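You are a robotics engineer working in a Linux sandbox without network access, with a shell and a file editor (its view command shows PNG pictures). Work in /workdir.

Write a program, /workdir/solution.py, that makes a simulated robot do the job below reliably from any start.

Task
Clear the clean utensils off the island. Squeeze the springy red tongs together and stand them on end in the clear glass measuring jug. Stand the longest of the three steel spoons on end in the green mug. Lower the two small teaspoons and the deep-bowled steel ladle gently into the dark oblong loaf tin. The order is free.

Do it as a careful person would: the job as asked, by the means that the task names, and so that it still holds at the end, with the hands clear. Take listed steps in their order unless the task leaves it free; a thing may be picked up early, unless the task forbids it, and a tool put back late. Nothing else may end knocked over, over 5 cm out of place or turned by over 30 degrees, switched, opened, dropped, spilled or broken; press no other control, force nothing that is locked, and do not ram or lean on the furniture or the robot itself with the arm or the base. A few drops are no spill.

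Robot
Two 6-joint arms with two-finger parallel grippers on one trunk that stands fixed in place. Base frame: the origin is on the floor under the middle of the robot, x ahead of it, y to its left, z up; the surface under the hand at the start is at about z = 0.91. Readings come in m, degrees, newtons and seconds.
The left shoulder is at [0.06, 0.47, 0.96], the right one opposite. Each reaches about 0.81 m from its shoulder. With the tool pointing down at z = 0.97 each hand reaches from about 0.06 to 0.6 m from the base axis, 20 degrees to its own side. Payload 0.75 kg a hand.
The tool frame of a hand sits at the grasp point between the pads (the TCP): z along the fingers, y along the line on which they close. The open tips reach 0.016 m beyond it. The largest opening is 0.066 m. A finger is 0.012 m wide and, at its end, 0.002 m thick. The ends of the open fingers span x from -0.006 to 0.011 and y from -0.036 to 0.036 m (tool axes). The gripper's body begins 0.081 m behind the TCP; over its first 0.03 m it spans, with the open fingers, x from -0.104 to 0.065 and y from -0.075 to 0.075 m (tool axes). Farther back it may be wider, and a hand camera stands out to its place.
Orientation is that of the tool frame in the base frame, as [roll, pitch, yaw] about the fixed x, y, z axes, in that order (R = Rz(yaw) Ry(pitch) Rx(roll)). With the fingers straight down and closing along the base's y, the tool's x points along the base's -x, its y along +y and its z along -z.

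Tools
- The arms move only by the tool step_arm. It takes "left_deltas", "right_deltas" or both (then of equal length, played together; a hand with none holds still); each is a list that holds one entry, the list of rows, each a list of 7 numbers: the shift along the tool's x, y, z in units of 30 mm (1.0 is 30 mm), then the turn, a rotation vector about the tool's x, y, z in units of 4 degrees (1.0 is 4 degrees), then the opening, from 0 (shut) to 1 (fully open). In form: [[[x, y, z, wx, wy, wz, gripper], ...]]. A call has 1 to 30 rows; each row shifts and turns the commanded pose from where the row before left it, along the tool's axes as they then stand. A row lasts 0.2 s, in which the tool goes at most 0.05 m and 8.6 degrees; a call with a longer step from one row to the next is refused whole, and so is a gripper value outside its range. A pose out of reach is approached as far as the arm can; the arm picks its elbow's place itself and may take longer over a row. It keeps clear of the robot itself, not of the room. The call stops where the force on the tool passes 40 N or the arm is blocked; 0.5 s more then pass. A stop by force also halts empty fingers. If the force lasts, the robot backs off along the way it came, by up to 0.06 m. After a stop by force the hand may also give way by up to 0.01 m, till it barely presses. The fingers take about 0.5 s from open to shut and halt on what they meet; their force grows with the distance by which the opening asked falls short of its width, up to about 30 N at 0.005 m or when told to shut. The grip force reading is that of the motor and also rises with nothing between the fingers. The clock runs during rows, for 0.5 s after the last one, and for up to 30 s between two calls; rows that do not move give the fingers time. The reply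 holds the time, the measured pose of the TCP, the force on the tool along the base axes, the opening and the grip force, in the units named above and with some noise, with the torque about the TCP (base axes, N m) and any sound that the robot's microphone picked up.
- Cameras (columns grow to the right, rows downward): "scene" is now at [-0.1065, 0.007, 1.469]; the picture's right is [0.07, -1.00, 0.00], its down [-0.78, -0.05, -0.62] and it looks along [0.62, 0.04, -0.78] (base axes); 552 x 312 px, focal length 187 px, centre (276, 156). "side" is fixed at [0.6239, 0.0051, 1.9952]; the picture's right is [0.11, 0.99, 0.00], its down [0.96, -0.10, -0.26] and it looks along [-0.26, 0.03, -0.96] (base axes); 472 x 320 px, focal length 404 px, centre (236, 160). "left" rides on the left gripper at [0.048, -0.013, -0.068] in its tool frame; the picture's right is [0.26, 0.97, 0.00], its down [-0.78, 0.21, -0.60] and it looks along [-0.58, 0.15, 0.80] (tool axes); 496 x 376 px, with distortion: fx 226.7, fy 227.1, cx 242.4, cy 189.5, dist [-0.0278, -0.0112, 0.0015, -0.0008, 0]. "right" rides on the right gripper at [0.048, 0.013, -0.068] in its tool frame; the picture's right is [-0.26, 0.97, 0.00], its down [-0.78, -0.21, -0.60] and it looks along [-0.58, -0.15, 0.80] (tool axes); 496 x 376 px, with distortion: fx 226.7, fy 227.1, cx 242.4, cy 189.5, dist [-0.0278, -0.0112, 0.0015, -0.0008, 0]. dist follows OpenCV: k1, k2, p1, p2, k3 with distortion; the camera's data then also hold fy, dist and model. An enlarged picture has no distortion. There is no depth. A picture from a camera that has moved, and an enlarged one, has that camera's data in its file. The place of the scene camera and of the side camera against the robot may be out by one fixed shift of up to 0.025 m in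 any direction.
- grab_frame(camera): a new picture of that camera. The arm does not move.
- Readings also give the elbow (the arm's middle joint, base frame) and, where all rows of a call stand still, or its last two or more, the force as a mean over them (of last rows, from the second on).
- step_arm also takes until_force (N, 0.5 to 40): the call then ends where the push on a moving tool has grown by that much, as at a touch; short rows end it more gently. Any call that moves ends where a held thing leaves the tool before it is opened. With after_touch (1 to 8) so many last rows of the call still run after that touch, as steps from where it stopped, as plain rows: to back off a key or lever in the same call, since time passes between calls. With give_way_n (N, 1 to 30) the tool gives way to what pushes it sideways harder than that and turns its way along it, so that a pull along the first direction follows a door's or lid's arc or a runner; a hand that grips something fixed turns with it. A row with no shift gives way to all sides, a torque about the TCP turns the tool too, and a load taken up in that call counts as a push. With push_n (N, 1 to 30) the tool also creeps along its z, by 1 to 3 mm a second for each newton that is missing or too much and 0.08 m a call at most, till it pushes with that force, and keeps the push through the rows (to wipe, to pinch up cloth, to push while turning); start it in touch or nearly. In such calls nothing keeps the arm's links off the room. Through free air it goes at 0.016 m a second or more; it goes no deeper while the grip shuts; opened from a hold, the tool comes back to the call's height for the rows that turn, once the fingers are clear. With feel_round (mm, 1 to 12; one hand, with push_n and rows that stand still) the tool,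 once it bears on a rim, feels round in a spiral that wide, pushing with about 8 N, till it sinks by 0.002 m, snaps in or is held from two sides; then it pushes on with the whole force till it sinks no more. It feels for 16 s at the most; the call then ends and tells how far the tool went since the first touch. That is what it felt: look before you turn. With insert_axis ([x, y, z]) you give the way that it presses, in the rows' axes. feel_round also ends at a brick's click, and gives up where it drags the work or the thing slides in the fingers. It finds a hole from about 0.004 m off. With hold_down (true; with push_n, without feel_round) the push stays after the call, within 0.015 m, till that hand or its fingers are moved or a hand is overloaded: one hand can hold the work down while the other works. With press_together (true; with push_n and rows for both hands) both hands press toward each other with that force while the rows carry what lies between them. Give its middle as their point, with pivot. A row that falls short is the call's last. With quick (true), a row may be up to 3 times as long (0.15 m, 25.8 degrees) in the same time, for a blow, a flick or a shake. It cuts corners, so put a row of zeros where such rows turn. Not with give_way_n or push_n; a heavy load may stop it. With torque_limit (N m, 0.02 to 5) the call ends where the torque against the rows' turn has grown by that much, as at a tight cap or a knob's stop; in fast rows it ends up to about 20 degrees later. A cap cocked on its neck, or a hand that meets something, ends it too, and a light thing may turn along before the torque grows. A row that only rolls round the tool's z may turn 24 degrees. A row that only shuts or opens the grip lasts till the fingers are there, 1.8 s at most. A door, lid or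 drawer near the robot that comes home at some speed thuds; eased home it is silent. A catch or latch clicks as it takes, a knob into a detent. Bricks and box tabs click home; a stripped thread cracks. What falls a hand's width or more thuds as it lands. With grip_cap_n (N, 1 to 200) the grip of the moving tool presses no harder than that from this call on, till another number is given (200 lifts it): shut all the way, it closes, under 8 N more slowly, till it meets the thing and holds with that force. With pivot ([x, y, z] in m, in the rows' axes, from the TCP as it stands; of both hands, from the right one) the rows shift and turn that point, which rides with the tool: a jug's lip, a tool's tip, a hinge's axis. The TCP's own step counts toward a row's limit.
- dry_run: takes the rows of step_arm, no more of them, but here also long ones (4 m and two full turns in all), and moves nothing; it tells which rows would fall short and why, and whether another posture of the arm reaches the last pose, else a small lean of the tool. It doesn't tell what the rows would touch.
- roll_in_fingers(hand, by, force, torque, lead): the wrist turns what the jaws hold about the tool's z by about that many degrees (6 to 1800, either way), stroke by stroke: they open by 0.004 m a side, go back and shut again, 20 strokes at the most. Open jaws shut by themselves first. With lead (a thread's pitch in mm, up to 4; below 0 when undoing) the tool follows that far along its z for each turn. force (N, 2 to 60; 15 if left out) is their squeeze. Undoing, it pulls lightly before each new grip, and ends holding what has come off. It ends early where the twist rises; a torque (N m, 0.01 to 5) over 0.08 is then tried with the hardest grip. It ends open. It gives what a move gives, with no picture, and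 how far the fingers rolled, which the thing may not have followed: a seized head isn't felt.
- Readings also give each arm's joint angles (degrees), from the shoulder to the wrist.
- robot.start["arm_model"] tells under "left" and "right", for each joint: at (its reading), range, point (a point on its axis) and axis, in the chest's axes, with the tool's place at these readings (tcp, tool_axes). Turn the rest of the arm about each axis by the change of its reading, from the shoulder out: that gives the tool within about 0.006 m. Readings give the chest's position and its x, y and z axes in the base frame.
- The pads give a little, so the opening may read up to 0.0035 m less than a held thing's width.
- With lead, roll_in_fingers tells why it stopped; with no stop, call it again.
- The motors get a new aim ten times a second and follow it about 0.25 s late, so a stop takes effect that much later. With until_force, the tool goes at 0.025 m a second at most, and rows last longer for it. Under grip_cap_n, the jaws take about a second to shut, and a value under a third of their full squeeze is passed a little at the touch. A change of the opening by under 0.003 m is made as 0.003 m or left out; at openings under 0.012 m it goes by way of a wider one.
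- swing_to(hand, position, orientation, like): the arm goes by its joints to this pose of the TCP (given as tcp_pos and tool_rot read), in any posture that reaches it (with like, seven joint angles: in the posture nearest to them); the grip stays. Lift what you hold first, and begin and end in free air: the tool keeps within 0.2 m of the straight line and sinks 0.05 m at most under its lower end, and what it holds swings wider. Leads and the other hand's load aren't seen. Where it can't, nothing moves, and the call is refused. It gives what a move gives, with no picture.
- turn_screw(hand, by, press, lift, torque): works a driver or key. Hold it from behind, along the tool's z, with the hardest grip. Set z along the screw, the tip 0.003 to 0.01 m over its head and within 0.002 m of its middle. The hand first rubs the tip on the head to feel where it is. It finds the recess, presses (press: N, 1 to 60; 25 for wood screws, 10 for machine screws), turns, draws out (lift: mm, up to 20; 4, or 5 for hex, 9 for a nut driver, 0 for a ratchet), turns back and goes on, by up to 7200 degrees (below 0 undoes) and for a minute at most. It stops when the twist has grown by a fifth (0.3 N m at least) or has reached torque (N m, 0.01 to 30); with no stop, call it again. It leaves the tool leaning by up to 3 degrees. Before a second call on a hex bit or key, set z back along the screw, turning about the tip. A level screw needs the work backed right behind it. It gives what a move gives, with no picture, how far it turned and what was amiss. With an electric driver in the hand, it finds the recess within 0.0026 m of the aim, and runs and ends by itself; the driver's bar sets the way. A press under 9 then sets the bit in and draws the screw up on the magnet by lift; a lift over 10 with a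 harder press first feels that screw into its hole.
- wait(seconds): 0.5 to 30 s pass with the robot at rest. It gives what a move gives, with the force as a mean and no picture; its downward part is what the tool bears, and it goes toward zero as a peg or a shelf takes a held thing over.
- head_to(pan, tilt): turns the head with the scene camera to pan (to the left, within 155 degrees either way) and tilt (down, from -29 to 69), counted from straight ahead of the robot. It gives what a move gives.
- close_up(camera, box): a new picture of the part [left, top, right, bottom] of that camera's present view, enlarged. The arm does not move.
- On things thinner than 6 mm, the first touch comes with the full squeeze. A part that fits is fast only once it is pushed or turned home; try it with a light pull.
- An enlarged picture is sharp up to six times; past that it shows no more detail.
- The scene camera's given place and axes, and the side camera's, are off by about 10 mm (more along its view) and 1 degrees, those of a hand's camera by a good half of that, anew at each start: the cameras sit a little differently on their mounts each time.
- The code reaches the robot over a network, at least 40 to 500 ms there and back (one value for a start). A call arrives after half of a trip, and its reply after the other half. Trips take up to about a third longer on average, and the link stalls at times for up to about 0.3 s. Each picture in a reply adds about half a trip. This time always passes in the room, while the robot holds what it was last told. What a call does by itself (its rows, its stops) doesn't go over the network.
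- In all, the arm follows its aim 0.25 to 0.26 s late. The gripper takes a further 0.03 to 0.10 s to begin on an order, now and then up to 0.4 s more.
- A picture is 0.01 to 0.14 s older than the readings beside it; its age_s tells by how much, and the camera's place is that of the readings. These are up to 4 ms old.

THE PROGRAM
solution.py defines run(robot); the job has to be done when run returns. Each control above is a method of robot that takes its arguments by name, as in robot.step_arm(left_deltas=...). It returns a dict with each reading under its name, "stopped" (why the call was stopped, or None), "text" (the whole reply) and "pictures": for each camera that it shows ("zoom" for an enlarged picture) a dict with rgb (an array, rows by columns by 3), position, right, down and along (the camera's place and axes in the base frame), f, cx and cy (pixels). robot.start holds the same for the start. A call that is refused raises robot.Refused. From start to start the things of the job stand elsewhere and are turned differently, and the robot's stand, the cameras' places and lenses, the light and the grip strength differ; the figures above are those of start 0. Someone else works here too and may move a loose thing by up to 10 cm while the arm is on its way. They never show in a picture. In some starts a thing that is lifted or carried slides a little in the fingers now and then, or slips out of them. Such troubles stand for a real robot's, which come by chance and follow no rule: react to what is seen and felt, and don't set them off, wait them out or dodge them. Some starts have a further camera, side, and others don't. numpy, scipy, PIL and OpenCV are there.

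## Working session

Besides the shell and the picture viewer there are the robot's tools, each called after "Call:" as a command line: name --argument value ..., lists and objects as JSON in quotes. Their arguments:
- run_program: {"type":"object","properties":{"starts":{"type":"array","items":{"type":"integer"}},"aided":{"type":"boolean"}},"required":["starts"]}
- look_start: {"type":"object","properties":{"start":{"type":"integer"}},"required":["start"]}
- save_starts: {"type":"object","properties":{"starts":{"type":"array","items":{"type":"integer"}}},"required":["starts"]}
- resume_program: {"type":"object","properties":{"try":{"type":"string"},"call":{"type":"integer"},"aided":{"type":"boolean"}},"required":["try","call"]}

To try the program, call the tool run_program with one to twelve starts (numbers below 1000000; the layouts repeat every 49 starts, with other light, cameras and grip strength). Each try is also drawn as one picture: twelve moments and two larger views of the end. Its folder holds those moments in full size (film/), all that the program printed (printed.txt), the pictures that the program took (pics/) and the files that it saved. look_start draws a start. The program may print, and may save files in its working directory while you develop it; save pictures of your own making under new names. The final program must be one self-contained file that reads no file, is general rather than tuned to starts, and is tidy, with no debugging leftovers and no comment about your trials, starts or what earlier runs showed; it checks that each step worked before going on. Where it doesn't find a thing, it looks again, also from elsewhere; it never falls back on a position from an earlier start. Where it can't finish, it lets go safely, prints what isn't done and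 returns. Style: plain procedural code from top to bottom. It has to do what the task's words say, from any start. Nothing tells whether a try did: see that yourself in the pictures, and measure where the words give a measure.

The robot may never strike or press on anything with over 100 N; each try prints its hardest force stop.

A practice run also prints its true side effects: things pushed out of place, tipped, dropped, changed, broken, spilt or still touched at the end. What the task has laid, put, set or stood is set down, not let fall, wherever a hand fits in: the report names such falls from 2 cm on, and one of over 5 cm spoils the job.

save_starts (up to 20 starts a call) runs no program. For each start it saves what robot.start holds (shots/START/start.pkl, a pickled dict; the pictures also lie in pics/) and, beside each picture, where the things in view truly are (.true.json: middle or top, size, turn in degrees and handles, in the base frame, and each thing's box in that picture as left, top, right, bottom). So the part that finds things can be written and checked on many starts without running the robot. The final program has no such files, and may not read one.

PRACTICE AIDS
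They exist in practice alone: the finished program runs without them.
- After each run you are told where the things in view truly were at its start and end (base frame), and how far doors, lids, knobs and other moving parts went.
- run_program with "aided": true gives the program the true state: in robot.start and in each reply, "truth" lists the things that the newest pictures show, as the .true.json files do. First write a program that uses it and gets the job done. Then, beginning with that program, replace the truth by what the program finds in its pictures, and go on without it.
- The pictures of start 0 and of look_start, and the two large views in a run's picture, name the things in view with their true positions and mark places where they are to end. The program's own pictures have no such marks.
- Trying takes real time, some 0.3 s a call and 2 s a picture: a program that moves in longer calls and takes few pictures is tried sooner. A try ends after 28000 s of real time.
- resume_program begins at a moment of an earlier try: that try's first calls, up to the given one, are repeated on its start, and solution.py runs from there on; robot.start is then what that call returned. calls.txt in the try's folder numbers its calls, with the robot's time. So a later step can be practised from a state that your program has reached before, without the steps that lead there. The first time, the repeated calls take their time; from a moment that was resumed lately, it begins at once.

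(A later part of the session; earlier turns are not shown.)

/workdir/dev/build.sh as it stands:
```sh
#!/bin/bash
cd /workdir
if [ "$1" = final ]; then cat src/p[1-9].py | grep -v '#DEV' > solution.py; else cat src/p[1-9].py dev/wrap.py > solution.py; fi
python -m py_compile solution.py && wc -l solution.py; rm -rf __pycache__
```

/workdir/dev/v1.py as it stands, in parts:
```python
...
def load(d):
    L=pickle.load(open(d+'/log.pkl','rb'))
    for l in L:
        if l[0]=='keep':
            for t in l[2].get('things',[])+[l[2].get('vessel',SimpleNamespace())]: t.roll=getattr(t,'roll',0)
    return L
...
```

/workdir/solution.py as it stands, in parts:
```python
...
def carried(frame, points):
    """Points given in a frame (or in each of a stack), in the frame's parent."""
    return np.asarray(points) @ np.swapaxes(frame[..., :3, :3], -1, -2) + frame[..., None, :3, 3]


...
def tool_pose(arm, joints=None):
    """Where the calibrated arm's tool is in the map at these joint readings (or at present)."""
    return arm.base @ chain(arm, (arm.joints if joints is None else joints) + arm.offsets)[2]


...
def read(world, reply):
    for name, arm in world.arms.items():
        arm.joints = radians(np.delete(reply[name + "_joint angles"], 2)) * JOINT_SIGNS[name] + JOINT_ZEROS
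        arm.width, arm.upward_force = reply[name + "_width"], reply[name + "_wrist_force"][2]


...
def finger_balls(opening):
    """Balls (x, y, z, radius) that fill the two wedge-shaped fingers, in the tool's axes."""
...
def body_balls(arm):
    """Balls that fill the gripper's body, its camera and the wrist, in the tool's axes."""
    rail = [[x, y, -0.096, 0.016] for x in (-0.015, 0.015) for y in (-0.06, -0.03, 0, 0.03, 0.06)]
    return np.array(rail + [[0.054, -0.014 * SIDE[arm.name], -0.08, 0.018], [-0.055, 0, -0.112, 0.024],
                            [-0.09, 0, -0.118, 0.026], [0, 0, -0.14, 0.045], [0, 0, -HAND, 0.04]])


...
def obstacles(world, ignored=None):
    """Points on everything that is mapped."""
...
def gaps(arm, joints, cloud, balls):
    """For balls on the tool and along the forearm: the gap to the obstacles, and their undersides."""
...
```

```bash
cd /workdir && cat src/p5.py; ls runs | tail -30; cat dev/mg.py
```

```text
# ---------------------------------------------------------------- planning

TONGS_SHUT = tongs_model(0.006)
PADS = pose(0.0025, 0, 0.008)
LIFT = 0.11
DETOURS = (0, 0.025, 0.05, 0.08, 0.12, 0.16, 0.21)
SWINGS = np.linspace(-1.2, 1.2, 7)
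SIDESTEPS = np.vstack([np.zeros((1, 3)), arc(0.025, 0.025, 0, 12), arc(0.05, 0.05, 0, 12)])
FLOOR = {"tin": 0.002, "mug": 0.007, "jug": 0.007}
RIM = {"tin": 0.07, "mug": 0.095, "jug": 0.119}
VESSEL_FOR = {"teaspoon": "tin", "ladle": "tin", "spoon": "mug", "tongs": "jug"}
END = {"teaspoon": 0.07, "ladle": 0.1, "spoon": 0.0945, "tongs": 0.138}
# A hold: the best place along the thing, how far from there is still good, the opening before the
# grip and after it, the most that the shut fingers may read, and the arm of the tongs that is
# taken alone (0 for the whole thing).
HOLDS = {"teaspoon": SimpleNamespace(along=-0.008, leeway=0.012, opening=0.032, release=0.018, width=0.012, leg=0),
         "ladle": SimpleNamespace(along=-0.012, leeway=0.025, opening=0.038, release=0.024, width=0.021, leg=0),
         "spoon": SimpleNamespace(along=-0.025, leeway=0.01, opening=0.034, release=0.04, width=0.015, leg=0),
         "tongs": SimpleNamespace(along=-0.014, leeway=0.015, opening=0.06, release=0.066, width=0.024, leg=0)}
LEG_HOLDS = [SimpleNamespace(along=0.005, leeway=0.018, opening=0.026, release=0.022, width=0.014, leg=leg)
             for leg in (-1, 1)]


def held_model(arm):
    return TONGS_SHUT if arm.load.kind == "tongs" and not arm.hold.leg else model_of(arm.load)


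def finger_balls(opening):
    """Balls (x, y, z, radius) that fill the two wedge-shaped fingers, in the tool's axes."""
    balls = []
    for back in (0.004, 0.015, 0.028, 0.042, 0.056, 0.07):
        radius = min(0.0015 + 0.22 * back, 0.015)
        balls += [[0.0025 + edge * (0.007 + 0.243 * back - radius), side * (opening / 2 + radius),
                   FINGER_LENGTH - back, radius] for side in (-1, 1) for edge in (-1, 1)]
    return np.array(balls)


def body_balls(arm):
    """Balls that fill the gripper's body, its camera and the wrist, in the tool's axes."""
    rail = [[x, y, -0.096, 0.016] for x in (-0.015, 0.015) for y in (-0.06, -0.03, 0, 0.03, 0.06)]
    return np.array(rail + [[0.054, -0.014 * SIDE[arm.name], -0.08, 0.018], [-0.055, 0, -0.112, 0.024],
                            [-0.09, 0, -0.118, 0.026], [0, 0, -0.14, 0.045], [0, 0, -HAND, 0.04]])


def hand_balls(arm, play=0.0, swings=(0,)):
    """Balls that fill the hand, and its load at each of these swings about the pads, give or take an angle."""
    balls = np.vstack([finger_balls(arm.opening), body_balls(arm)])
    if arm.load:
        grips = PADS @ pose(pitch=swings) @ inv(PADS) @ arm.grip
        points = np.vstack(carried(grips, body_points(held_model(arm))[::2]))
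        balls = np.vstack([balls, np.c_[points, 0.003 + play * norm(points, axis=1)]])
    return balls


def obstacles(world, ignored=None):
    """Points on everything that is mapped."""
    clouds = [np.zeros((1, 3))]
    for thing in world.things:
        if thing is ignored or (thing.placed and VESSEL_FOR[thing.kind] == "tin"):
            continue
        if thing.kind == "tin":
            points = [edge for z in np.linspace(0.01, 0.07, 7)
                      for edge in oblong(0.107 + 0.16 * z, 0.047 + 0.16 * z, z, 25)] + oblong(0.125, 0.065, 0.07, 25)
        elif thing.kind in ROUND:
            foot, top = (0.037, 0.038) if thing.kind == "mug" else (0.039, 0.054)
            points = [arc(*[foot + (top - foot) * share] * 2, RIM[thing.kind] * share, 36)
                      for share in np.linspace(0, 1, 10)] + [HANDLES[thing.kind]] + [SPOUT] * (thing.kind == "jug")
        else:
            points = [body_points(model_of(thing))]
        clouds.append(carried(thing.pose, np.vstack(points)))
    return cKDTree(np.vstack(clouds))


def gaps(arm, joints, cloud, balls):
    """For balls on the tool and along the forearm: the gap to the obstacles, and their undersides."""
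    _, wrist, tool = (arm.base @ frame for frame in chain(arm, joints + arm.offsets))
    centres = np.concatenate([carried(tool, balls[..., :3]), carried(wrist, line(0, 0, [-0.07, -0.14]))], -2)
    radii = np.r_[balls.reshape(-1, *balls.shape[-2:])[0, :, 3], 0.04, 0.04]
    distances = np.minimum(cloud.query(centres, distance_upper_bound=0.08)[0], 0.08)
    return distances - radii, centres - line(0, 0, radii)


def posture_cost(arm, tools, cloud, openings, margin, lean_costs):
    """Joint readings for stacks of tool poses (one stack a stage), and what speaks against them."""
    joints = joints_for(arm, tools)
    reached = tool_pose(arm, joints)
    body = body_balls(arm)
    balls = np.array([[np.vstack([finger_balls(width), body])] for width in openings])
    gap, undersides = gaps(arm, joints, cloud, balls)
    lean = np.arccos(np.clip((reached[..., :3, 2] * tools[..., :3, 2]).sum(-1), -1, 1))
    cost = 3 * degrees(over(joints, JOINT_HIGH) + over(JOINT_LOW, joints)).sum(-1)
    cost += 3000 * norm(place_of(reached) - place_of(tools), axis=-1)
    cost += degrees(lean) * np.array(lean_costs)[:, None]
    cost += 3 * (over(margin, gap.min(-1)) / 0.01) ** 2 + 20 * over(margin / 2.5, gap.min(-1)) / 0.01
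    cost += (over(TABLE + 0.07, undersides[..., -len(body) - 2:, 2].min(-1)) / 0.015) ** 2
    return joints, cost.sum(0) + 0.2 * degrees(over(abs(np.diff(joints, axis=0)), 0.7)).sum((0, -1))


def grasp_pose(handle, hold, flip, rows):
    """Fingertips on the table astride the handle; rows hold the place along it and three tilts."""
    along, tilt, side, skew = np.moveaxis(rows, -1, 0)
    height = hold.opening / 2 * abs(np.sin(side)) + 0.007 * abs(np.sin(tilt)) + 0.008 * np.cos(tilt)
    return handle @ pose(along, 0, height, side, tilt, skew) @ pose(roll=pi, yaw=flip * pi) @ inv(PADS)


def look_poses(handle, grasp, flip):
    """Where the hand camera sees the whole item, and where it takes its last look."""
    ahead = handle[:3, 0] * (-0.04 if flip else 0.05)
    return pose(*(ahead + [0, 0, 0.12])) @ grasp, lifted(grasp, 0.045)


def in_hand(tool, handle):
    """The handle's pose in the tool's axes once the fingers have centred and aligned it."""
    seen = inv(tool) @ handle
    axis = seen[..., :3, 0]
    return (pose(seen[..., 0, 3], 0, seen[..., 2, 3], pitch=np.arctan2(-axis[..., 2], axis[..., 0]))
            @ pose(roll=pi * (np.cross(axis, seen[..., :3, 2])[..., 1] > 0)))


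def pick_cost(arm, handle, hold, flip, rows, cloud):
    """For each row of grasp figures: the joint readings after the lift, and what speaks against it."""
    grasp = grasp_pose(handle, hold, flip, rows)
    stages = np.array([*look_poses(handle, grasp, flip), grasp, lifted(grasp, LIFT)])
    joints, cost = posture_cost(arm, stages, cloud, [FULLY_OPEN, hold.opening + 0.006, hold.opening, hold.width],
                                0.018, [0, 0, 1, 0])
    leeways = [hold.leeway, radians(16), 0.0045 / hold.opening, radians(4)]
    cost += (((rows - [hold.along, 0, 0, 0]) / leeways) ** 2).sum(-1)
    return joints[-1], cost + 5 * over(abs(rows[:, 0] - hold.along) / hold.leeway, 1.5)


def item_stages(vessel, kind, rows):
    """The item's poses above the vessel, half way in and at rest."""
    if vessel.kind == "tin":
        along, aside, tilt, side, turn = np.moveaxis(rows, -1, 0)
        rest = vessel.pose @ pose(along, aside, FLOOR["tin"], side, tilt) @ pose(yaw=turn)
        return np.array([lifted(rest, 0.095), lifted(rest, 0.045), rest])
    heading, lean, side = np.moveaxis(rows, -1, 0)
    upright = pose(roll=side) @ pose(roll=pi, pitch=pi / 2 + lean) @ pose(-END[kind], 0, -0.013)
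    axis = pose(*place_of(vessel.pose), yaw=heading)
    back, rim = -0.014 if kind == "spoon" else -0.004, RIM[vessel.kind]
    return np.array([axis @ pose(x * np.sign(lean), 0, z) @ upright
                     for x, z in ((-0.008, rim + 0.025), (-0.008, rim / 2), (back, FLOOR[vessel.kind]))])


def place_choices(world, arm, vessel, kind):
    """The ways to put an item in: for each the best figures and how far from them is still good."""
    if vessel.kind != "tin":
        heading = np.arctan2(*(place_of(vessel.pose) - shoulder(arm))[1::-1])
        return [(np.array([heading, way * radians(22 if kind == "spoon" else 15), 0]), radians([35, 4, 2.5]))
                for way in ((1, -1) if arm.load else (1,))]
    if kind == "ladle":
        return [(np.array([0, 0, 0, 0, turn]), np.r_[0.002, 0.004, radians([2.5, 7, 2])]) for turn in (0, pi)]
    taken = [(inv(vessel.pose) @ thing.pose)[1, 3] for thing in world.things
             if thing.placed and thing.kind == "teaspoon"]
    sides = [-np.sign(taken[0]) or 1] if taken else [-1, 1]
    return [(np.array([0, 0.02 * side, 0, 0, turn]), np.r_[0.014, 0.007, radians([5, 9, 5])])
            for turn in (0, pi) for side in sides]


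def place_cost(arm, vessel, kind, grip, choice, rows, cloud):
    """For each row of placing figures: the joint readings above the vessel, and what speaks against it."""
    tools, hold = item_stages(vessel, kind, rows) @ inv(grip), HOLDS[kind]
    cost = (((rows - choice[0]) / choice[1]) ** 2).sum(-1)
    if vessel.kind == "tin":
        joints, posture = posture_cost(arm, tools, cloud, [hold.release] * 3, 0.014, [0, 0.05, 2])
        return joints[0], cost + posture + 3000 * over(abs(rows[:, 0]) + END[kind], 0.1)
    tools = np.concatenate([tools, tools[-1:] @ pose(z=-0.07)])
    joints, posture = posture_cost(arm, tools, cloud, [hold.width] * 2 + [hold.release] * 2, 0.018, [2, 2, 2, 0])
    return joints[0], cost + posture + 0.1 * degrees(over(radians(24), joints[..., 4].min(0))) + 8 * (rows[:, 1] < 0)


def arms_reaching(world, *frames):
    return [arm for arm in world.arms.values()
            if is_calibrated(arm) and all(norm(place_of(frame) - shoulder(arm)) < 0.82 for frame in frames)]


def plan_job(world, item, vessel):
    """Choose the arm and the grip that suit both picking the item up and putting it in."""
    cloud, hold, plans = obstacles(world, item), HOLDS[item.kind], []
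    hold = altered(hold, along=hold.along + hold.leeway * (0, 0, -0.5, 0.5)[world.failures.count(item.kind) % 4])
    handle = handle_of(item, hold.leg)
    for arm, flip in product(arms_reaching(world, item.pose, vessel.pose), (0, 1)):
        for choice in place_choices(world, arm, vessel, item.kind):
            def rate(rows, _):
                start, picking = pick_cost(arm, handle, hold, flip, rows[:, :4], cloud)
                grip = in_hand(grasp_pose(handle, hold, flip, rows[:, :4]), handle) @ inv(handle) @ item.pose
                end, placing = place_cost(arm, vessel, item.kind, grip, choice, rows[:, 4:], cloud)
                return -(picking + placing + 0.3 * abs(end - start).max(-1) + 0.1 * abs(start - arm.joints).max(-1))

            spread = np.r_[hold.leeway, radians([20, 8, 5]), choice[1]]
            best, score = search(rate, np.r_[hold.along, 0, 0, 0, choice[0]], spread, range(14), 60)
            plans.append(SimpleNamespace(arm=arm, hold=hold, flip=flip, grasp=best[:4], cost=-score,
                                         picking=pick_cost(arm, handle, hold, flip, best[None, :4], cloud)[1][0]))
    return min(plans, key=lambda plan: plan.cost, default=SimpleNamespace(cost=np.inf, picking=np.inf))


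def plan_placing(world, arm, vessel):
    """The best figures for putting the item in as it is now held, and what speaks against them."""
    cloud, kind, plans = obstacles(world, arm.load), arm.load.kind, []
    for choice in place_choices(world, arm, vessel, kind):
        def rate(rows, _):
            joints, cost = place_cost(arm, vessel, kind, arm.grip, choice, rows, cloud)
            return -(cost + 0.5 * abs(joints - arm.joints).max(-1))

        plans.append(search(rate, choice[0], choice[1], range(14), 80))
    figures, score = max(plans, key=lambda plan: plan[1])
    return figures, -score


def free_spot(world, item, vessel):
    """The nearest bare place for an item where the arm that reaches its vessel has room to grip it."""
    x, y, yaw = np.mgrid[-0.2:0.21:0.01, -0.2:0.21:0.01, -0.8:0.81:0.2].reshape(3, -1)
    frames = pose(x, y) @ item.pose @ pose(yaw=yaw)
    cloud, points = obstacles(world, item), body_points(model_of(item))[::3]
    body, middle = carried(frames, points), place_of(frames @ pose(HOLDS[item.kind].along))
    home = min((shoulder(arm) for arm in world.arms.values()), key=lambda home: norm(home - place_of(vessel.pose)))
    front = min(thing.pose[0, 3] for thing in world.things if thing.kind in VESSELS)
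    cost = np.hypot(x, y) + 0.04 * abs(yaw) + 10 * over(0.025, cloud.query(body, distance_upper_bound=0.03)[0].min(-1))
    cost += 5 * over(0.095, cloud.query(middle + [0, 0, 0.08], distance_upper_bound=0.1)[0])
    cost += 3 * over(abs(norm(middle - home, axis=1) - 0.45), 0.16) + 10 * over(front, body[..., 0].min(-1))
    area = part(np.vstack([points * [1.1, 1, 0] + [0, side, 0] for side in (-0.025, 0, 0.025)]), BUSY, 1)
    views = [without_things(view, world.things) for view in world.views]
    clutter, in_sight = np.sum([match(view, area, frames, 1, 0) for view in views], 0)
    return frames[np.argmin(cost + 2 * clutter / (in_sight + 0.1))]


def plan_shift(world, item, spot):
    """Choose arm and grip for moving an item to a spot on the table; tongs may go by one of their arms."""
    cloud, plans = obstacles(world, item), []
    holds = LEG_HOLDS if item.kind == "tongs" else [altered(HOLDS[item.kind], leeway=0.025)]
    for arm, hold, flip in product(arms_reaching(world, item.pose, spot), holds, (0, 1)):
        def rate(rows, _):
            start, first = pick_cost(arm, handle_of(item, hold.leg), hold, flip, rows, cloud)
            end, second = pick_cost(arm, handle_of(altered(item, pose=spot), hold.leg), hold, flip, rows, cloud)
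            return -(first + 0.5 * second + 0.3 * abs(end - start).max(-1) + 0.1 * abs(start - arm.joints).max(-1))

        best, score = search(rate, [hold.along, 0, 0, 0], np.r_[hold.leeway, radians([20, 8, 5])], range(12), 50)
        plans.append(SimpleNamespace(arm=arm, hold=hold, flip=flip, grasp=best, cost=-score))
    return min(plans, key=lambda plan: plan.cost, default=SimpleNamespace(cost=np.inf))


def sidestep(world, arm, item, balls, tool, way):
    """How far aside a way up from this tool pose (a list of shifts) must run to clear rims and handles."""
    places = np.linspace(0, len(way), 10 * len(way))
    shifts = np.array([between(np.vstack([[0, 0, 0], step + way]), places) for step in SIDESTEPS])
    joints = within_range(joints_for(arm, pose(*np.moveaxis(shifts, -1, 0)) @ tool))
    gap = gaps(arm, joints, obstacles(world, item), balls)[0]
    lack = over(np.minimum(gap[:, :1], 0.018), gap).max((1, 2))
    best = np.argmin(lack + 0.25 * norm(SIDESTEPS, axis=1))
    note("sidestep", np.round(SIDESTEPS[best], 3), round(lack[0], 4), round(lack[best], 4), round(gap[0].min(), 4), round(gap[best].min(), 4))  #DEV
    return SIDESTEPS[best]


def travel(world, arm, goal, swings=(0,)):
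    """Cross to these joint readings on the lowest way that clears everything, even if the load swings."""
    cloud, balls = obstacles(world, arm.load), hand_balls(arm, 0.2, swings)
    mapped = np.array([place_of(thing.pose) for thing in world.things] + [[0.4, 0, 0]])
    ends = np.array([arm.joints, within_range(goal)])
    tools, ways = tool_pose(arm, ends), []
    x, y, _ = (shoulder(arm) - place_of(tools)).T
    for *heights, inward in product(DETOURS, DETOURS, (0, 0.15)):
        raised = joints_for(arm, pose(inward * x, inward * y, heights) @ tools)
        raised = within_range(np.unwrap([ends, raised], axis=0)[1])
        knots = np.array([ends[0], 0.9 * raised[0] + 0.1 * raised[1], 0.1 * raised[0] + 0.9 * raised[1], ends[1]])
        gap, under = gaps(arm, between(knots, np.r_[0:1:5j, 1:2:25j, 2:3:5j]), cloud, balls)
        unmapped = (under[..., 0] > mapped[:, 0].max() + 0.08) | (abs(under[..., 1]) > abs(mapped[:, 1]).max() + 0.1)
        room = np.minimum(gap, under[..., 2] - TABLE - np.where(unmapped, 0.13, 0.06)).min(-1)
        wanted = np.minimum(0.03, np.interp(np.arange(35), [0, 5, 29, 34], [room[0], 0.03, 0.03, room[-1]]))
        ways.append((100 * over(wanted, room).max() + 3 * (np.mean(heights) + inward), knots, heights, inward, over(wanted, room).max()))  #DEV
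        continue  #DEV
        ways.append((100 * over(wanted, room).max() + 3 * (np.mean(heights) + inward), knots))
    note("way", arm.load and arm.load.kind, *[np.round(value, 3) for value in min(ways, key=lambda way: way[0])[2:]])  #DEV
    move(world, arm, min(ways, key=lambda way: way[0])[1][1:], 0.75 if arm.load else 0.95)


017_start86
017_start87
017_start88
017_start89
018_start83
019_start84
020_start87
020_start91
020_start93
020_start94
020_start95
020_start96
021_start100
021_start101
021_start102
021_start103
021_start104
021_start97
022_start105
022_start106
022_start107
022_start108
022_start109
022_start110
023_start111
023_start112
023_start113
023_start114
023_start115
023_start116
import pickle,sys,numpy as np
d=sys.argv[1]
L=[l for l in pickle.load(open(d+'/log.pkl','rb')) if l[0]!='keep']
for i in range(int(sys.argv[2]),int(sys.argv[3])+1):
    n,kw,r=L[i-1]
    T={t['name']+('T' if 'top' in t else ''):t.get('centre',t.get('top')) for t in r.get('truth',[]) if t['name'] in('mug','spoon')}
    print(i,n,r.get('left_tcp_pos'),r.get('left_wrist_force'),r.get('left_width'),T)
```

```bash
cd /workdir && export OMP_NUM_THREADS=1 && cat dev/au.py && for r in runs/020_* runs/021_* runs/022_*; do echo $r; grep -n -B8 -A1 "inside spoon" $r/notes.txt | grep -E "set down|placing|relieved|inside spoon"; done
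```

```text
# audit: nudges of vessels and bystanders, falls at release
import pickle,sys,numpy as np
for d in sys.argv[1:]:
    try: L=[l for l in pickle.load(open(d+'/log.pkl','rb')) if l[0]!='keep']
    except Exception: continue
    notes=[x.split(' ',2) for x in open(d+'/notes.txt').read().split('\n') if x[:1].isdigit()]
    def ctx(i):
        k=[n[2].split()[0] for n in notes if int(n[0])<=i and n[1]=='plan']; s=[n[1] for n in notes if int(n[0])<i and n[1] in('look','down','touch','shut','held','in','set','inside','way','plan')]
        return (k[-1] if k else '')+':'+(s[-1] if s else '')
    known={};out=[];zs={}
    for i,(n,kw,r) in enumerate(L):
        for t in r.get('truth',[]):
            nm=t['name']
            if nm in('teaspoon','spoon','tongs','sauce ladle'):
                if 'centre' in t: zs.setdefault(nm,[]).append((i+1,np.array(t['centre'])))
                continue
            if nm in('mug','measuring jug') and 'top' not in t: continue
            c=np.array(t.get('centre',t.get('top'))); 
            P=known.setdefault(nm,[]); 
            if nm=='ramekin' or not P:
                if all(np.linalg.norm(c-p)>0.04 for p in P): P.append(c); continue
            j=int(np.argmin([np.linalg.norm(c-p) for p in P])); e=np.linalg.norm(c-P[j])
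            if e>0.0035: out.append('%s %.0fmm@%d(%s)'%(nm,e*1000,i+1,ctx(i+1))); P[j]=c
    falls=[]
    for n in notes:
        if n[1]=='set':
            i=int(n[0]); k=ctx(i).split(':')[0]; nm={'ladle':'sauce ladle'}.get(k,k)
            b=[(j,c) for j,c in zs.get(nm,[]) if j==i]; a=[(j,c) for j,c in zs.get(nm,[]) if i<j<=i+3]
            if b and a:
                r=L[i-1][2]; h='left' if 'left_deltas' in L[i-1][1] else 'right'
                c=min((c for j,c in b),key=lambda c:np.linalg.norm(c-r[h+'_tcp_pos'])); j=a[-1][0]
                c2=min((x for jj,x in a if jj==j),key=lambda x:np.linalg.norm((x-c)[:2])); falls.append('%s %.0f'%(k[:3],(c[2]-c2[2])*1000))
    print(d[5:],'| falls',' '.join(falls),'|','; '.join(out))
runs/020_start87
165-189 relieved 0.0086 5.3
166-189 set down 0.005 [-0.0003 -0.0008 -0.001 ] 0.0084
168:194 inside spoon 0.42 [6.089 0.121 0.128]
runs/020_start91
246-259 relieved 0.0094 3.1
247-259 set down 0.0098 [-0.0035 -0.0048  0.0038] 0.002
249:264 inside spoon 0.5 [3.919 0.527 0.445]
runs/020_start93
178-199 set down -0.0016 [-0.0001 -0.0006 -0.0076] 0.0091
180:204 inside spoon 0.58 [ 0.206  0.22  -0.012]
runs/020_start94
165-184 set down -0.0007 [-0.0022 -0.0054 -0.0067] 0.009
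167:189 inside spoon 0.66 [0.058 0.179 0.067]
runs/020_start95
167-188 set down 0.0001 [ 0.0016 -0.0002 -0.0059] 0.0085
169:193 inside spoon 0.48 [6.743 0.113 0.183]
runs/020_start96
163-184 set down -0.0033 [-0.0008 -0.0037 -0.0093] 0.009
165:189 inside spoon 0.61 [0.027 0.151 0.032]
runs/021_start100
168-189 relieved 0.0082 3.4
169-189 set down 0.0036 [-0.0017 -0.0053 -0.0024] 0.0087
171:194 inside spoon 0.65 [6.289 0.143 0.068]
runs/021_start101
165-189 relieved 0.0095 5.8
166-189 set down 0.0017 [-0.0006 -0.0004 -0.0043] 0.0077
168:194 inside spoon 0.43 [ 6.17   0.148 -0.049]
runs/021_start102
166-189 relieved 0.0095 5.5
167-189 set down 0.0022 [ 0.0013  0.0038 -0.0038] 0.0085
169:194 inside spoon 0.42 [ 6.384 -0.016  0.191]
runs/021_start103
194-206 set down 0.0003 [-0.0017 -0.0032 -0.0057] 0.009
196:211 inside spoon 0.52 [6.483 0.169 0.101]
runs/021_start104
163-185 set down 0.0008 [-0.0006  0.0002 -0.0052] 0.0084
165:190 inside spoon 0.56 [0.124 0.179 0.092]
runs/021_start97
167-190 relieved 0.0109 3.5
168-190 set down -0.0011 [-0.002  -0.0042 -0.0071] 0.0083
170:195 inside spoon 0.41 [ 6.435 -0.269  0.155]
runs/022_start105
167-187 set down -0.0003 [-0.0004  0.0002 -0.0063] 0.0088
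169:192 inside spoon 0.58 [0.109 0.235 0.072]
runs/022_start106
170-189 set down 0.0004 [-0.0006 -0.0002 -0.0056] 0.0084
172:194 inside spoon 0.55 [0.12  0.176 0.012]
runs/022_start107
169-191 relieved 0.0106 3.7
170-191 set down 0.0064 [-0.0021 -0.0046  0.0004] 0.0084
172:196 inside spoon 0.47 [6.492 0.169 0.062]
runs/022_start108
167-189 relieved 0.0091 2.4
168-189 set down -0.0011 [-0.0015 -0.0044 -0.0071] 0.0092
170:194 inside spoon 0.65 [6.322 0.194 0.051]
runs/022_start109
167-191 set down -0.0003 [-0.0022 -0.0023 -0.0063] 0.0088
169:196 inside spoon 0.56 [0.072 0.16  0.068]
runs/022_start110
170-191 relieved 0.0093 3.7
171-191 set down 0.0039 [-0.0003 -0.001  -0.0021] 0.0089
173:196 inside spoon 0.48 [6.451 0.212 0.056]
```

```bash
cd /workdir && ls runs/023_start111 runs/023_start111/film && cat runs/023_start111/printed.txt | head -40; wc -l runs/023_start111/calls.txt; cat dev/wrap.py
```

```text
runs/023_start111:
calls.txt
film
film.png
pics
printed.txt
solution.py

runs/023_start111/film:
00_0s.png
01_14s.png
02_39s.png
03_64s.png
04_96s.png
05_115s.png
06_159s.png
07_191s.png
08_238s.png
09_280s.png
10_356s.png
11_397s.png
Setback: there is no sign of the teaspoon at the mapped place.
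252 runs/023_start111/calls.txt


import pickle, copy, traceback, time
LOG = []; NOTES = []
def note(*a):
    NOTES.append("%d " % len([l for l in LOG if l[0] != 'keep']) + " ".join(str(x).replace("np.float64", "").replace("np.float32", "") for x in a))
def slim(x):
    if isinstance(x, SimpleNamespace): return SimpleNamespace(**{k: slim(v) for k, v in vars(x).items() if k not in ("cues", "widened")})
    if isinstance(x, list): return [slim(v) for v in x]
    return copy.deepcopy(x)
def keep(tag, **kw):
    LOG.append(("keep", tag, {k: slim(v) for k, v in kw.items()}))
class Proxy:
    def __init__(s, r): s.r = r; s.start = r.start; s.Refused = r.Refused; LOG.append(("start", {}, r.start))
    def __getattr__(s, n):
        def f(**kw):
            o = getattr(s.r, n)(**kw); LOG.append((n, kw, o))
            if o.get("stopped") and "as much as was asked" not in o["stopped"]: note("STOP", o["stopped"])
            return o
        return f
real_run = run
def run(robot):
    np.set_printoptions(suppress=True, precision=4, linewidth=200)
    try: real_run(Proxy(robot))
    except Exception: print(traceback.format_exc()[-200:]); note(traceback.format_exc())
    finally:
        note("cpu", time.process_time())
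        open("notes.txt", "w").write("\n".join(NOTES) + "\n"); pickle.dump(LOG, open("log.pkl", "wb"))
```

```bash
cd /workdir && export OMP_NUM_THREADS=1 && cat > dev/rim.py <<'E'
import pickle,sys,numpy as np
sys.path.insert(0,'/workdir'); import importlib.util
spec=importlib.util.spec_from_file_location('S','/workdir/solution.py'); S=importlib.util.module_from_spec(spec); spec.loader.exec_module(S)
from types import SimpleNamespace as N
np.set_printoptions(suppress=True,precision=4,linewidth=200)
for d in sys.argv[1:]:
    try: A=pickle.load(open(d+'/log.pkl','rb'))
    except Exception as e: continue
    L=[l for l in A if l[0]!='keep']
    arms={l[2]['arm'].name:l[2]['arm'] for l in A if l[0]=='keep' and l[1]=='arm'}
    notes=[x.split(' ',2) for x in open(d+'/notes.txt').read().split('\n') if x[:1].isdigit()]
    for kind,ves in (('spoon','mug'),('tongs','jug')):
        ins=[l[2] for l in A if l[0]=='keep' and l[1]=='inside' and l[2]['kind']==kind]
        if not ins: continue
        k=[j for j,n in enumerate(notes) if n[1]=='inside' and n[2].startswith(kind)][-1]
        i=[int(n[0]) for n in notes[:k] if n[1]=='set'][-1]
        h='left' if 'left_deltas' in L[i-1][1] else 'right'
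        w=N(arms={h:arms[h]},things=[ins[-1]['vessel']]); arm=arms[h]; cloud=S.obstacles(w); out=[]
        for j in (i-1,i,i+1):
            S.read(w,L[j][2]); T=S.tool_pose(arm)
            g=S.gaps(arm,arm.joints,cloud,np.vstack([S.finger_balls(arm.width),S.body_balls(arm)]))[0].min()
            out.append((T,g,arm.width))
        T0,T1,T2=[o[0] for o in out]
        gs=[]
        for s in np.linspace(0,1,8):
            T=T1.copy(); T[:3,3]=T1[:3,3]*(1-s)+T2[:3,3]*s
            b=S.finger_balls(out[1][2]); gs.append((cloud.query(S.carried(T,b[:,:3]))[0]-b[:,3]).min())
        print(d[5:],kind,h,'z0 %.4f dz %.4f'%(T0[2,3],T1[2,3]-T0[2,3]),'dir',T0[:3,2].round(2),'gap',np.round([o[1]*1000 for o in out]),'way',np.round(np.array(gs)*1000),'moved',(T2[:3,3]-T1[:3,3]).round(3))
E
python dev/rim.py runs/017_start84 runs/020_* runs/021_* runs/022_*
```

```text
017_start84 spoon left z0 1.0250 dz -0.0064 dir [ 0.48 -0.75 -0.46] gap [ 6.  0. 24.] way [ 0.  5. 11. 16. 18. 20. 22. 24.] moved [-0.034  0.052  0.026]
017_start84 tongs right z0 1.0755 dz 0.0020 dir [ 0.85  0.37 -0.36] gap [35. 35. 35.] way [40. 44. 48. 52. 55. 58. 61. 64.] moved [-0.062 -0.025  0.025]
020_start87 spoon left z0 1.0266 dz -0.0024 dir [ 0.64 -0.76 -0.09] gap [ 0.  0. 17.] way [ 0.  3.  5.  8.  9. 12. 15. 17.] moved [-0.046  0.051  0.009]
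020_start87 tongs right z0 1.0672 dz -0.0044 dir [ 0.95  0.19 -0.23] gap [22. 22. 35.] way [25. 27. 30. 32. 35. 38. 40. 43.] moved [-0.07  -0.012  0.018]
020_start91 spoon left z0 1.0401 dz -0.0003 dir [ 0.65 -0.73  0.19] gap [10. 12. 35.] way [12. 14. 16. 18. 20. 24. 30. 38.] moved [-0.043  0.054 -0.014]
020_start91 tongs right z0 1.0727 dz -0.0070 dir [ 0.85  0.4  -0.35] gap [35. 28. 35.] way [28. 32. 37. 39. 41. 44. 46. 48.] moved [-0.059 -0.024  0.021]
020_start93 spoon left z0 1.0294 dz -0.0039 dir [ 0.93 -0.18 -0.33] gap [13.  5. 25.] way [ 5. 11. 13. 15. 18. 20. 22. 25.] moved [-0.064  0.014  0.019]
020_start93 tongs right z0 1.0770 dz 0.0007 dir [ 0.88  0.43 -0.19] gap [23. 23. 35.] way [37. 39. 41. 44. 46. 48. 50. 52.] moved [-0.063 -0.029  0.012]
020_start94 spoon left z0 1.0272 dz 0.0004 dir [ 0.88  0.04 -0.46] gap [12. 12. 35.] way [12. 16. 21. 25. 29. 32. 35. 39.] moved [-0.06  -0.     0.027]
020_start94 tongs left z0 1.0732 dz 0.0003 dir [ 0.62 -0.76 -0.21] gap [18. 18. 35.] way [35. 36. 39. 40. 43. 45. 47. 49.] moved [-0.041  0.054  0.013]
020_start95 spoon left z0 1.0257 dz -0.0040 dir [ 0.66 -0.65 -0.38] gap [ 7.  3. 25.] way [ 3.  7. 12. 16. 18. 20. 22. 25.] moved [-0.048  0.043  0.023]
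020_start95 tongs right z0 1.0598 dz 0.0003 dir [0.9  0.43 0.06] gap [ 1.  6. 17.] way [ 6.  8.  9. 11. 12. 13. 15. 17.] moved [-0.064 -0.028 -0.009]
020_start96 spoon left z0 1.0204 dz 0.0002 dir [ 0.87 -0.19 -0.45] gap [ 5.  6. 35.] way [ 6. 10. 16. 22. 27. 31. 33. 36.] moved [-0.061  0.017  0.031]
020_start96 tongs right z0 1.0782 dz -0.0004 dir [ 0.95  0.31 -0.03] gap [18. 18. 35.] way [30. 31. 34. 37. 40. 43. 46. 49.] moved [-0.067 -0.02   0.008]
021_start100 spoon left z0 1.0260 dz -0.0002 dir [ 0.93 -0.28 -0.24] gap [ 8.  8. 23.] way [ 8. 10. 12. 14. 16. 18. 21. 23.] moved [-0.063  0.021  0.015]
021_start100 tongs right z0 1.0749 dz -0.0038 dir [ 0.8   0.34 -0.49] gap [35. 31. 35.] way [31. 36. 42. 47. 52. 57. 61. 64.] moved [-0.058 -0.021  0.033]
021_start101 spoon left z0 1.0110 dz -0.0009 dir [ 0.49 -0.83 -0.26] gap [-6. -7.  8.] way [-7. -5. -3. -1.  2.  3.  5.  8.] moved [-0.035  0.056  0.016]
021_start101 tongs right z0 1.0756 dz -0.0056 dir [ 0.94  0.21 -0.28] gap [24. 23. 35.] way [32. 35. 39. 42. 43. 46. 48. 50.] moved [-0.067 -0.013  0.017]
021_start102 spoon left z0 1.0296 dz -0.0022 dir [ 0.67 -0.71 -0.23] gap [12.  9. 25.] way [ 9. 11. 14. 15. 17. 19. 21. 25.] moved [-0.047  0.048  0.014]
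021_start102 tongs right z0 1.0643 dz -0.0020 dir [ 0.56  0.79 -0.26] gap [21. 21. 35.] way [25. 28. 31. 34. 36. 39. 41. 44.] moved [-0.038 -0.056  0.019]
021_start103 spoon left z0 1.0274 dz -0.0019 dir [ 0.91 -0.08 -0.42] gap [ 8.  6. 35.] way [ 6. 10. 16. 21. 25. 29. 31. 35.] moved [-0.063  0.007  0.029]
021_start103 tongs right z0 1.0739 dz -0.0034 dir [ 0.87  0.47 -0.18] gap [31. 31. 35.] way [31. 33. 35. 37. 39. 41. 43. 44.] moved [-0.062 -0.03   0.011]
021_start104 spoon left z0 1.0193 dz 0.0001 dir [ 0.79 -0.4  -0.46] gap [ 8.  4. 33.] way [ 4. 10. 16. 21. 25. 27. 30. 34.] moved [-0.054  0.029  0.03 ]
021_start104 tongs right z0 1.0674 dz -0.0022 dir [ 0.91  0.23 -0.34] gap [19. 17. 35.] way [27. 31. 35. 40. 43. 46. 49. 52.] moved [-0.066 -0.016  0.025]
021_start97 spoon left z0 1.0256 dz -0.0015 dir [ 0.92 -0.19 -0.35] gap [11.  5. 28.] way [ 5. 11. 15. 17. 19. 22. 24. 28.] moved [-0.063  0.015  0.022]
021_start97 tongs right z0 1.0747 dz -0.0057 dir [ 0.91  0.29 -0.28] gap [23. 21. 35.] way [31. 34. 37. 40. 43. 45. 47. 49.] moved [-0.066 -0.017  0.018]
022_start105 spoon left z0 1.0335 dz -0.0035 dir [ 0.94 -0.22 -0.26] gap [16. 12. 26.] way [12. 14. 16. 18. 20. 22. 24. 26.] moved [-0.064  0.015  0.015]
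022_start105 tongs right z0 1.0681 dz 0.0004 dir [ 0.95  0.29 -0.11] gap [24. 24. 35.] way [24. 27. 29. 31. 33. 36. 38. 40.] moved [-0.068 -0.017  0.008]
022_start106 spoon left z0 1.0187 dz -0.0005 dir [ 0.88 -0.14 -0.46] gap [ 7.  3. 33.] way [ 3. 10. 16. 21. 24. 27. 29. 33.] moved [-0.061  0.01   0.032]
022_start106 tongs right z0 1.0784 dz -0.0028 dir [ 0.89  0.44 -0.12] gap [30. 30. 35.] way [33. 36. 38. 41. 43. 46. 48. 51.] moved [-0.065 -0.028  0.011]
022_start107 spoon left z0 1.0285 dz -0.0035 dir [ 0.96 -0.1  -0.28] gap [12.  7. 28.] way [ 7. 11. 14. 17. 19. 22. 24. 28.] moved [-0.067  0.008  0.021]
022_start107 tongs right z0 1.0702 dz -0.0059 dir [ 0.83  0.53 -0.18] gap [29. 25. 35.] way [25. 27. 29. 31. 33. 35. 37. 40.] moved [-0.059 -0.035  0.012]
022_start108 spoon left z0 1.0315 dz -0.0008 dir [ 0.89 -0.26 -0.38] gap [12. 11. 35.] way [11. 15. 20. 25. 28. 32. 35. 39.] moved [-0.062  0.018  0.027]
022_start108 tongs right z0 1.0784 dz -0.0040 dir [ 0.59  0.79 -0.19] gap [19. 18. 35.] way [35. 37. 39. 41. 43. 45. 47. 49.] moved [-0.039 -0.057  0.012]
022_start109 spoon left z0 1.0261 dz -0.0055 dir [ 0.85 -0.26 -0.45] gap [11.  6. 35.] way [ 6. 10. 16. 21. 25. 28. 32. 36.] moved [-0.059  0.019  0.031]
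022_start109 tongs right z0 1.0723 dz -0.0002 dir [ 0.89  0.42 -0.16] gap [22. 22. 35.] way [31. 33. 35. 37. 39. 41. 44. 46.] moved [-0.063 -0.026  0.01 ]
022_start110 spoon left z0 1.0275 dz 0.0006 dir [ 0.95 -0.22 -0.24] gap [ 9.  9. 26.] way [ 9. 11. 14. 16. 19. 20. 22. 26.] moved [-0.067  0.016  0.015]
022_start110 tongs right z0 1.0714 dz -0.0025 dir [0.52 0.85 0.07] gap [12. 12. 26.] way [14. 16. 18. 20. 21. 23. 25. 27.] moved [-0.035 -0.06  -0.007]
```

```bash
cd /workdir && cp -r src old/src023 && cp solution.py old/solution023.py && dev/build.sh && grep -n "" runs/023_start111/calls.txt | sed -n 170,215p | cut -c1-200
```

```text
1512 solution.py
170:170 279.8 s step_arm
171:171 281.9 s step_arm
172:172 282.9 s step_arm
173:173 282.9 s grab_frame
174:174 284.9 s step_arm
175:175 290.2 s step_arm
176:176 290.2 s close_up
177:177 290.4 s close_up
178:178 292.7 s step_arm
179:179 292.7 s close_up
180:180 292.9 s close_up
181:181 293.0 s close_up
182:182 293.1 s close_up
183:183 298.8 s step_arm
184:184 298.8 s grab_frame
185:185 301.0 s step_arm
186:186 301.0 s grab_frame
187:187 302.5 s step_arm
188:188 303.9 s step_arm
189:189 305.2 s step_arm
190:190 306.6 s step_arm
191:191 307.8 s step_arm
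192:192 308.7 s step_arm
193:193 310.9 s step_arm
194:194 310.9 s close_up
195:195 311.1 s close_up
196:196 318.0 s step_arm
197:197 318.0 s close_up
198:198 318.1 s close_up
199:199 320.0 s step_arm
200:200 322.3 s step_arm
201:201 323.9 s step_arm
202:202 325.2 s step_arm
203:203 326.6 s step_arm
204:204 328.0 s step_arm
205:205 329.3 s step_arm
206:206 330.5 s step_arm
207:207 331.7 s step_arm
208:208 332.8 s step_arm
209:209 334.4 s step_arm
210:210 336.3 s step_arm
211:211 341.1 s step_arm
212:212 341.1 s close_up
213:213 341.2 s close_up
214:214 343.4 s step_arm
215:215 343.4 s close_up
```

Call:
run_program --starts '[111]' --aided true

```text
start 111: the program ran to its end; ended at 413 s after 279 calls; force stops 0; side effects: none; picture: runs/024_start111/film.png
truly, at the start (base frame, m): tongs middle [0.538, -0.205, 0.925], turned 101.0 degrees; measuring jug top [0.68, -0.08, 0.917], turned -90.0 degrees; spoon middle [0.507, 0.119, 0.919], turned -89.0 degrees; mug top [0.632, 0.153, 0.917], turned 106.0 degrees; teaspoon middle [0.463, 0.263, 0.917], turned -178.0 degrees; loaf tin middle [0.4, -0.08, 0.945], turned -90.0 degrees; teaspoon middle [0.37, 0.091, 0.917], turned 171.0 degrees; sauce ladle middle [0.63, -0.28, 0.94], turned 90.0 degrees; mug middle [0.627, 0.17, 0.957], turned 106.0 degrees
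truly, at the end (base frame, m): tongs middle [0.662, -0.099, 1.052], turned 23.0 degrees; measuring jug top [0.68, -0.08, 0.917], turned -90.0 degrees; spoon middle [0.657, 0.145, 0.992], turned 166.0 degrees; mug top [0.632, 0.153, 0.917], turned 106.0 degrees; teaspoon middle [0.385, -0.064, 0.924], turned -80.0 degrees; loaf tin middle [0.397, -0.08, 0.945], turned -90.0 degrees; teaspoon middle [0.417, -0.063, 0.921], turned -107.0 degrees; sauce ladle middle [0.41, -0.077, 0.945], turned 86.0 degrees
truly, parts that move: kitchen timer dial turns from 0 (shut) to 355 (open) degrees: 0 at the start, 0 to 0 on the way, 0 at the end
Setback: the left arm was stopped in row 5 (left hand): the held thing left the tool; the commanded pose is now the measured one.
Setback: the left arm was stopped in row 6 (left hand): the held thing left the tool; the commanded pose is now the measured one.
```

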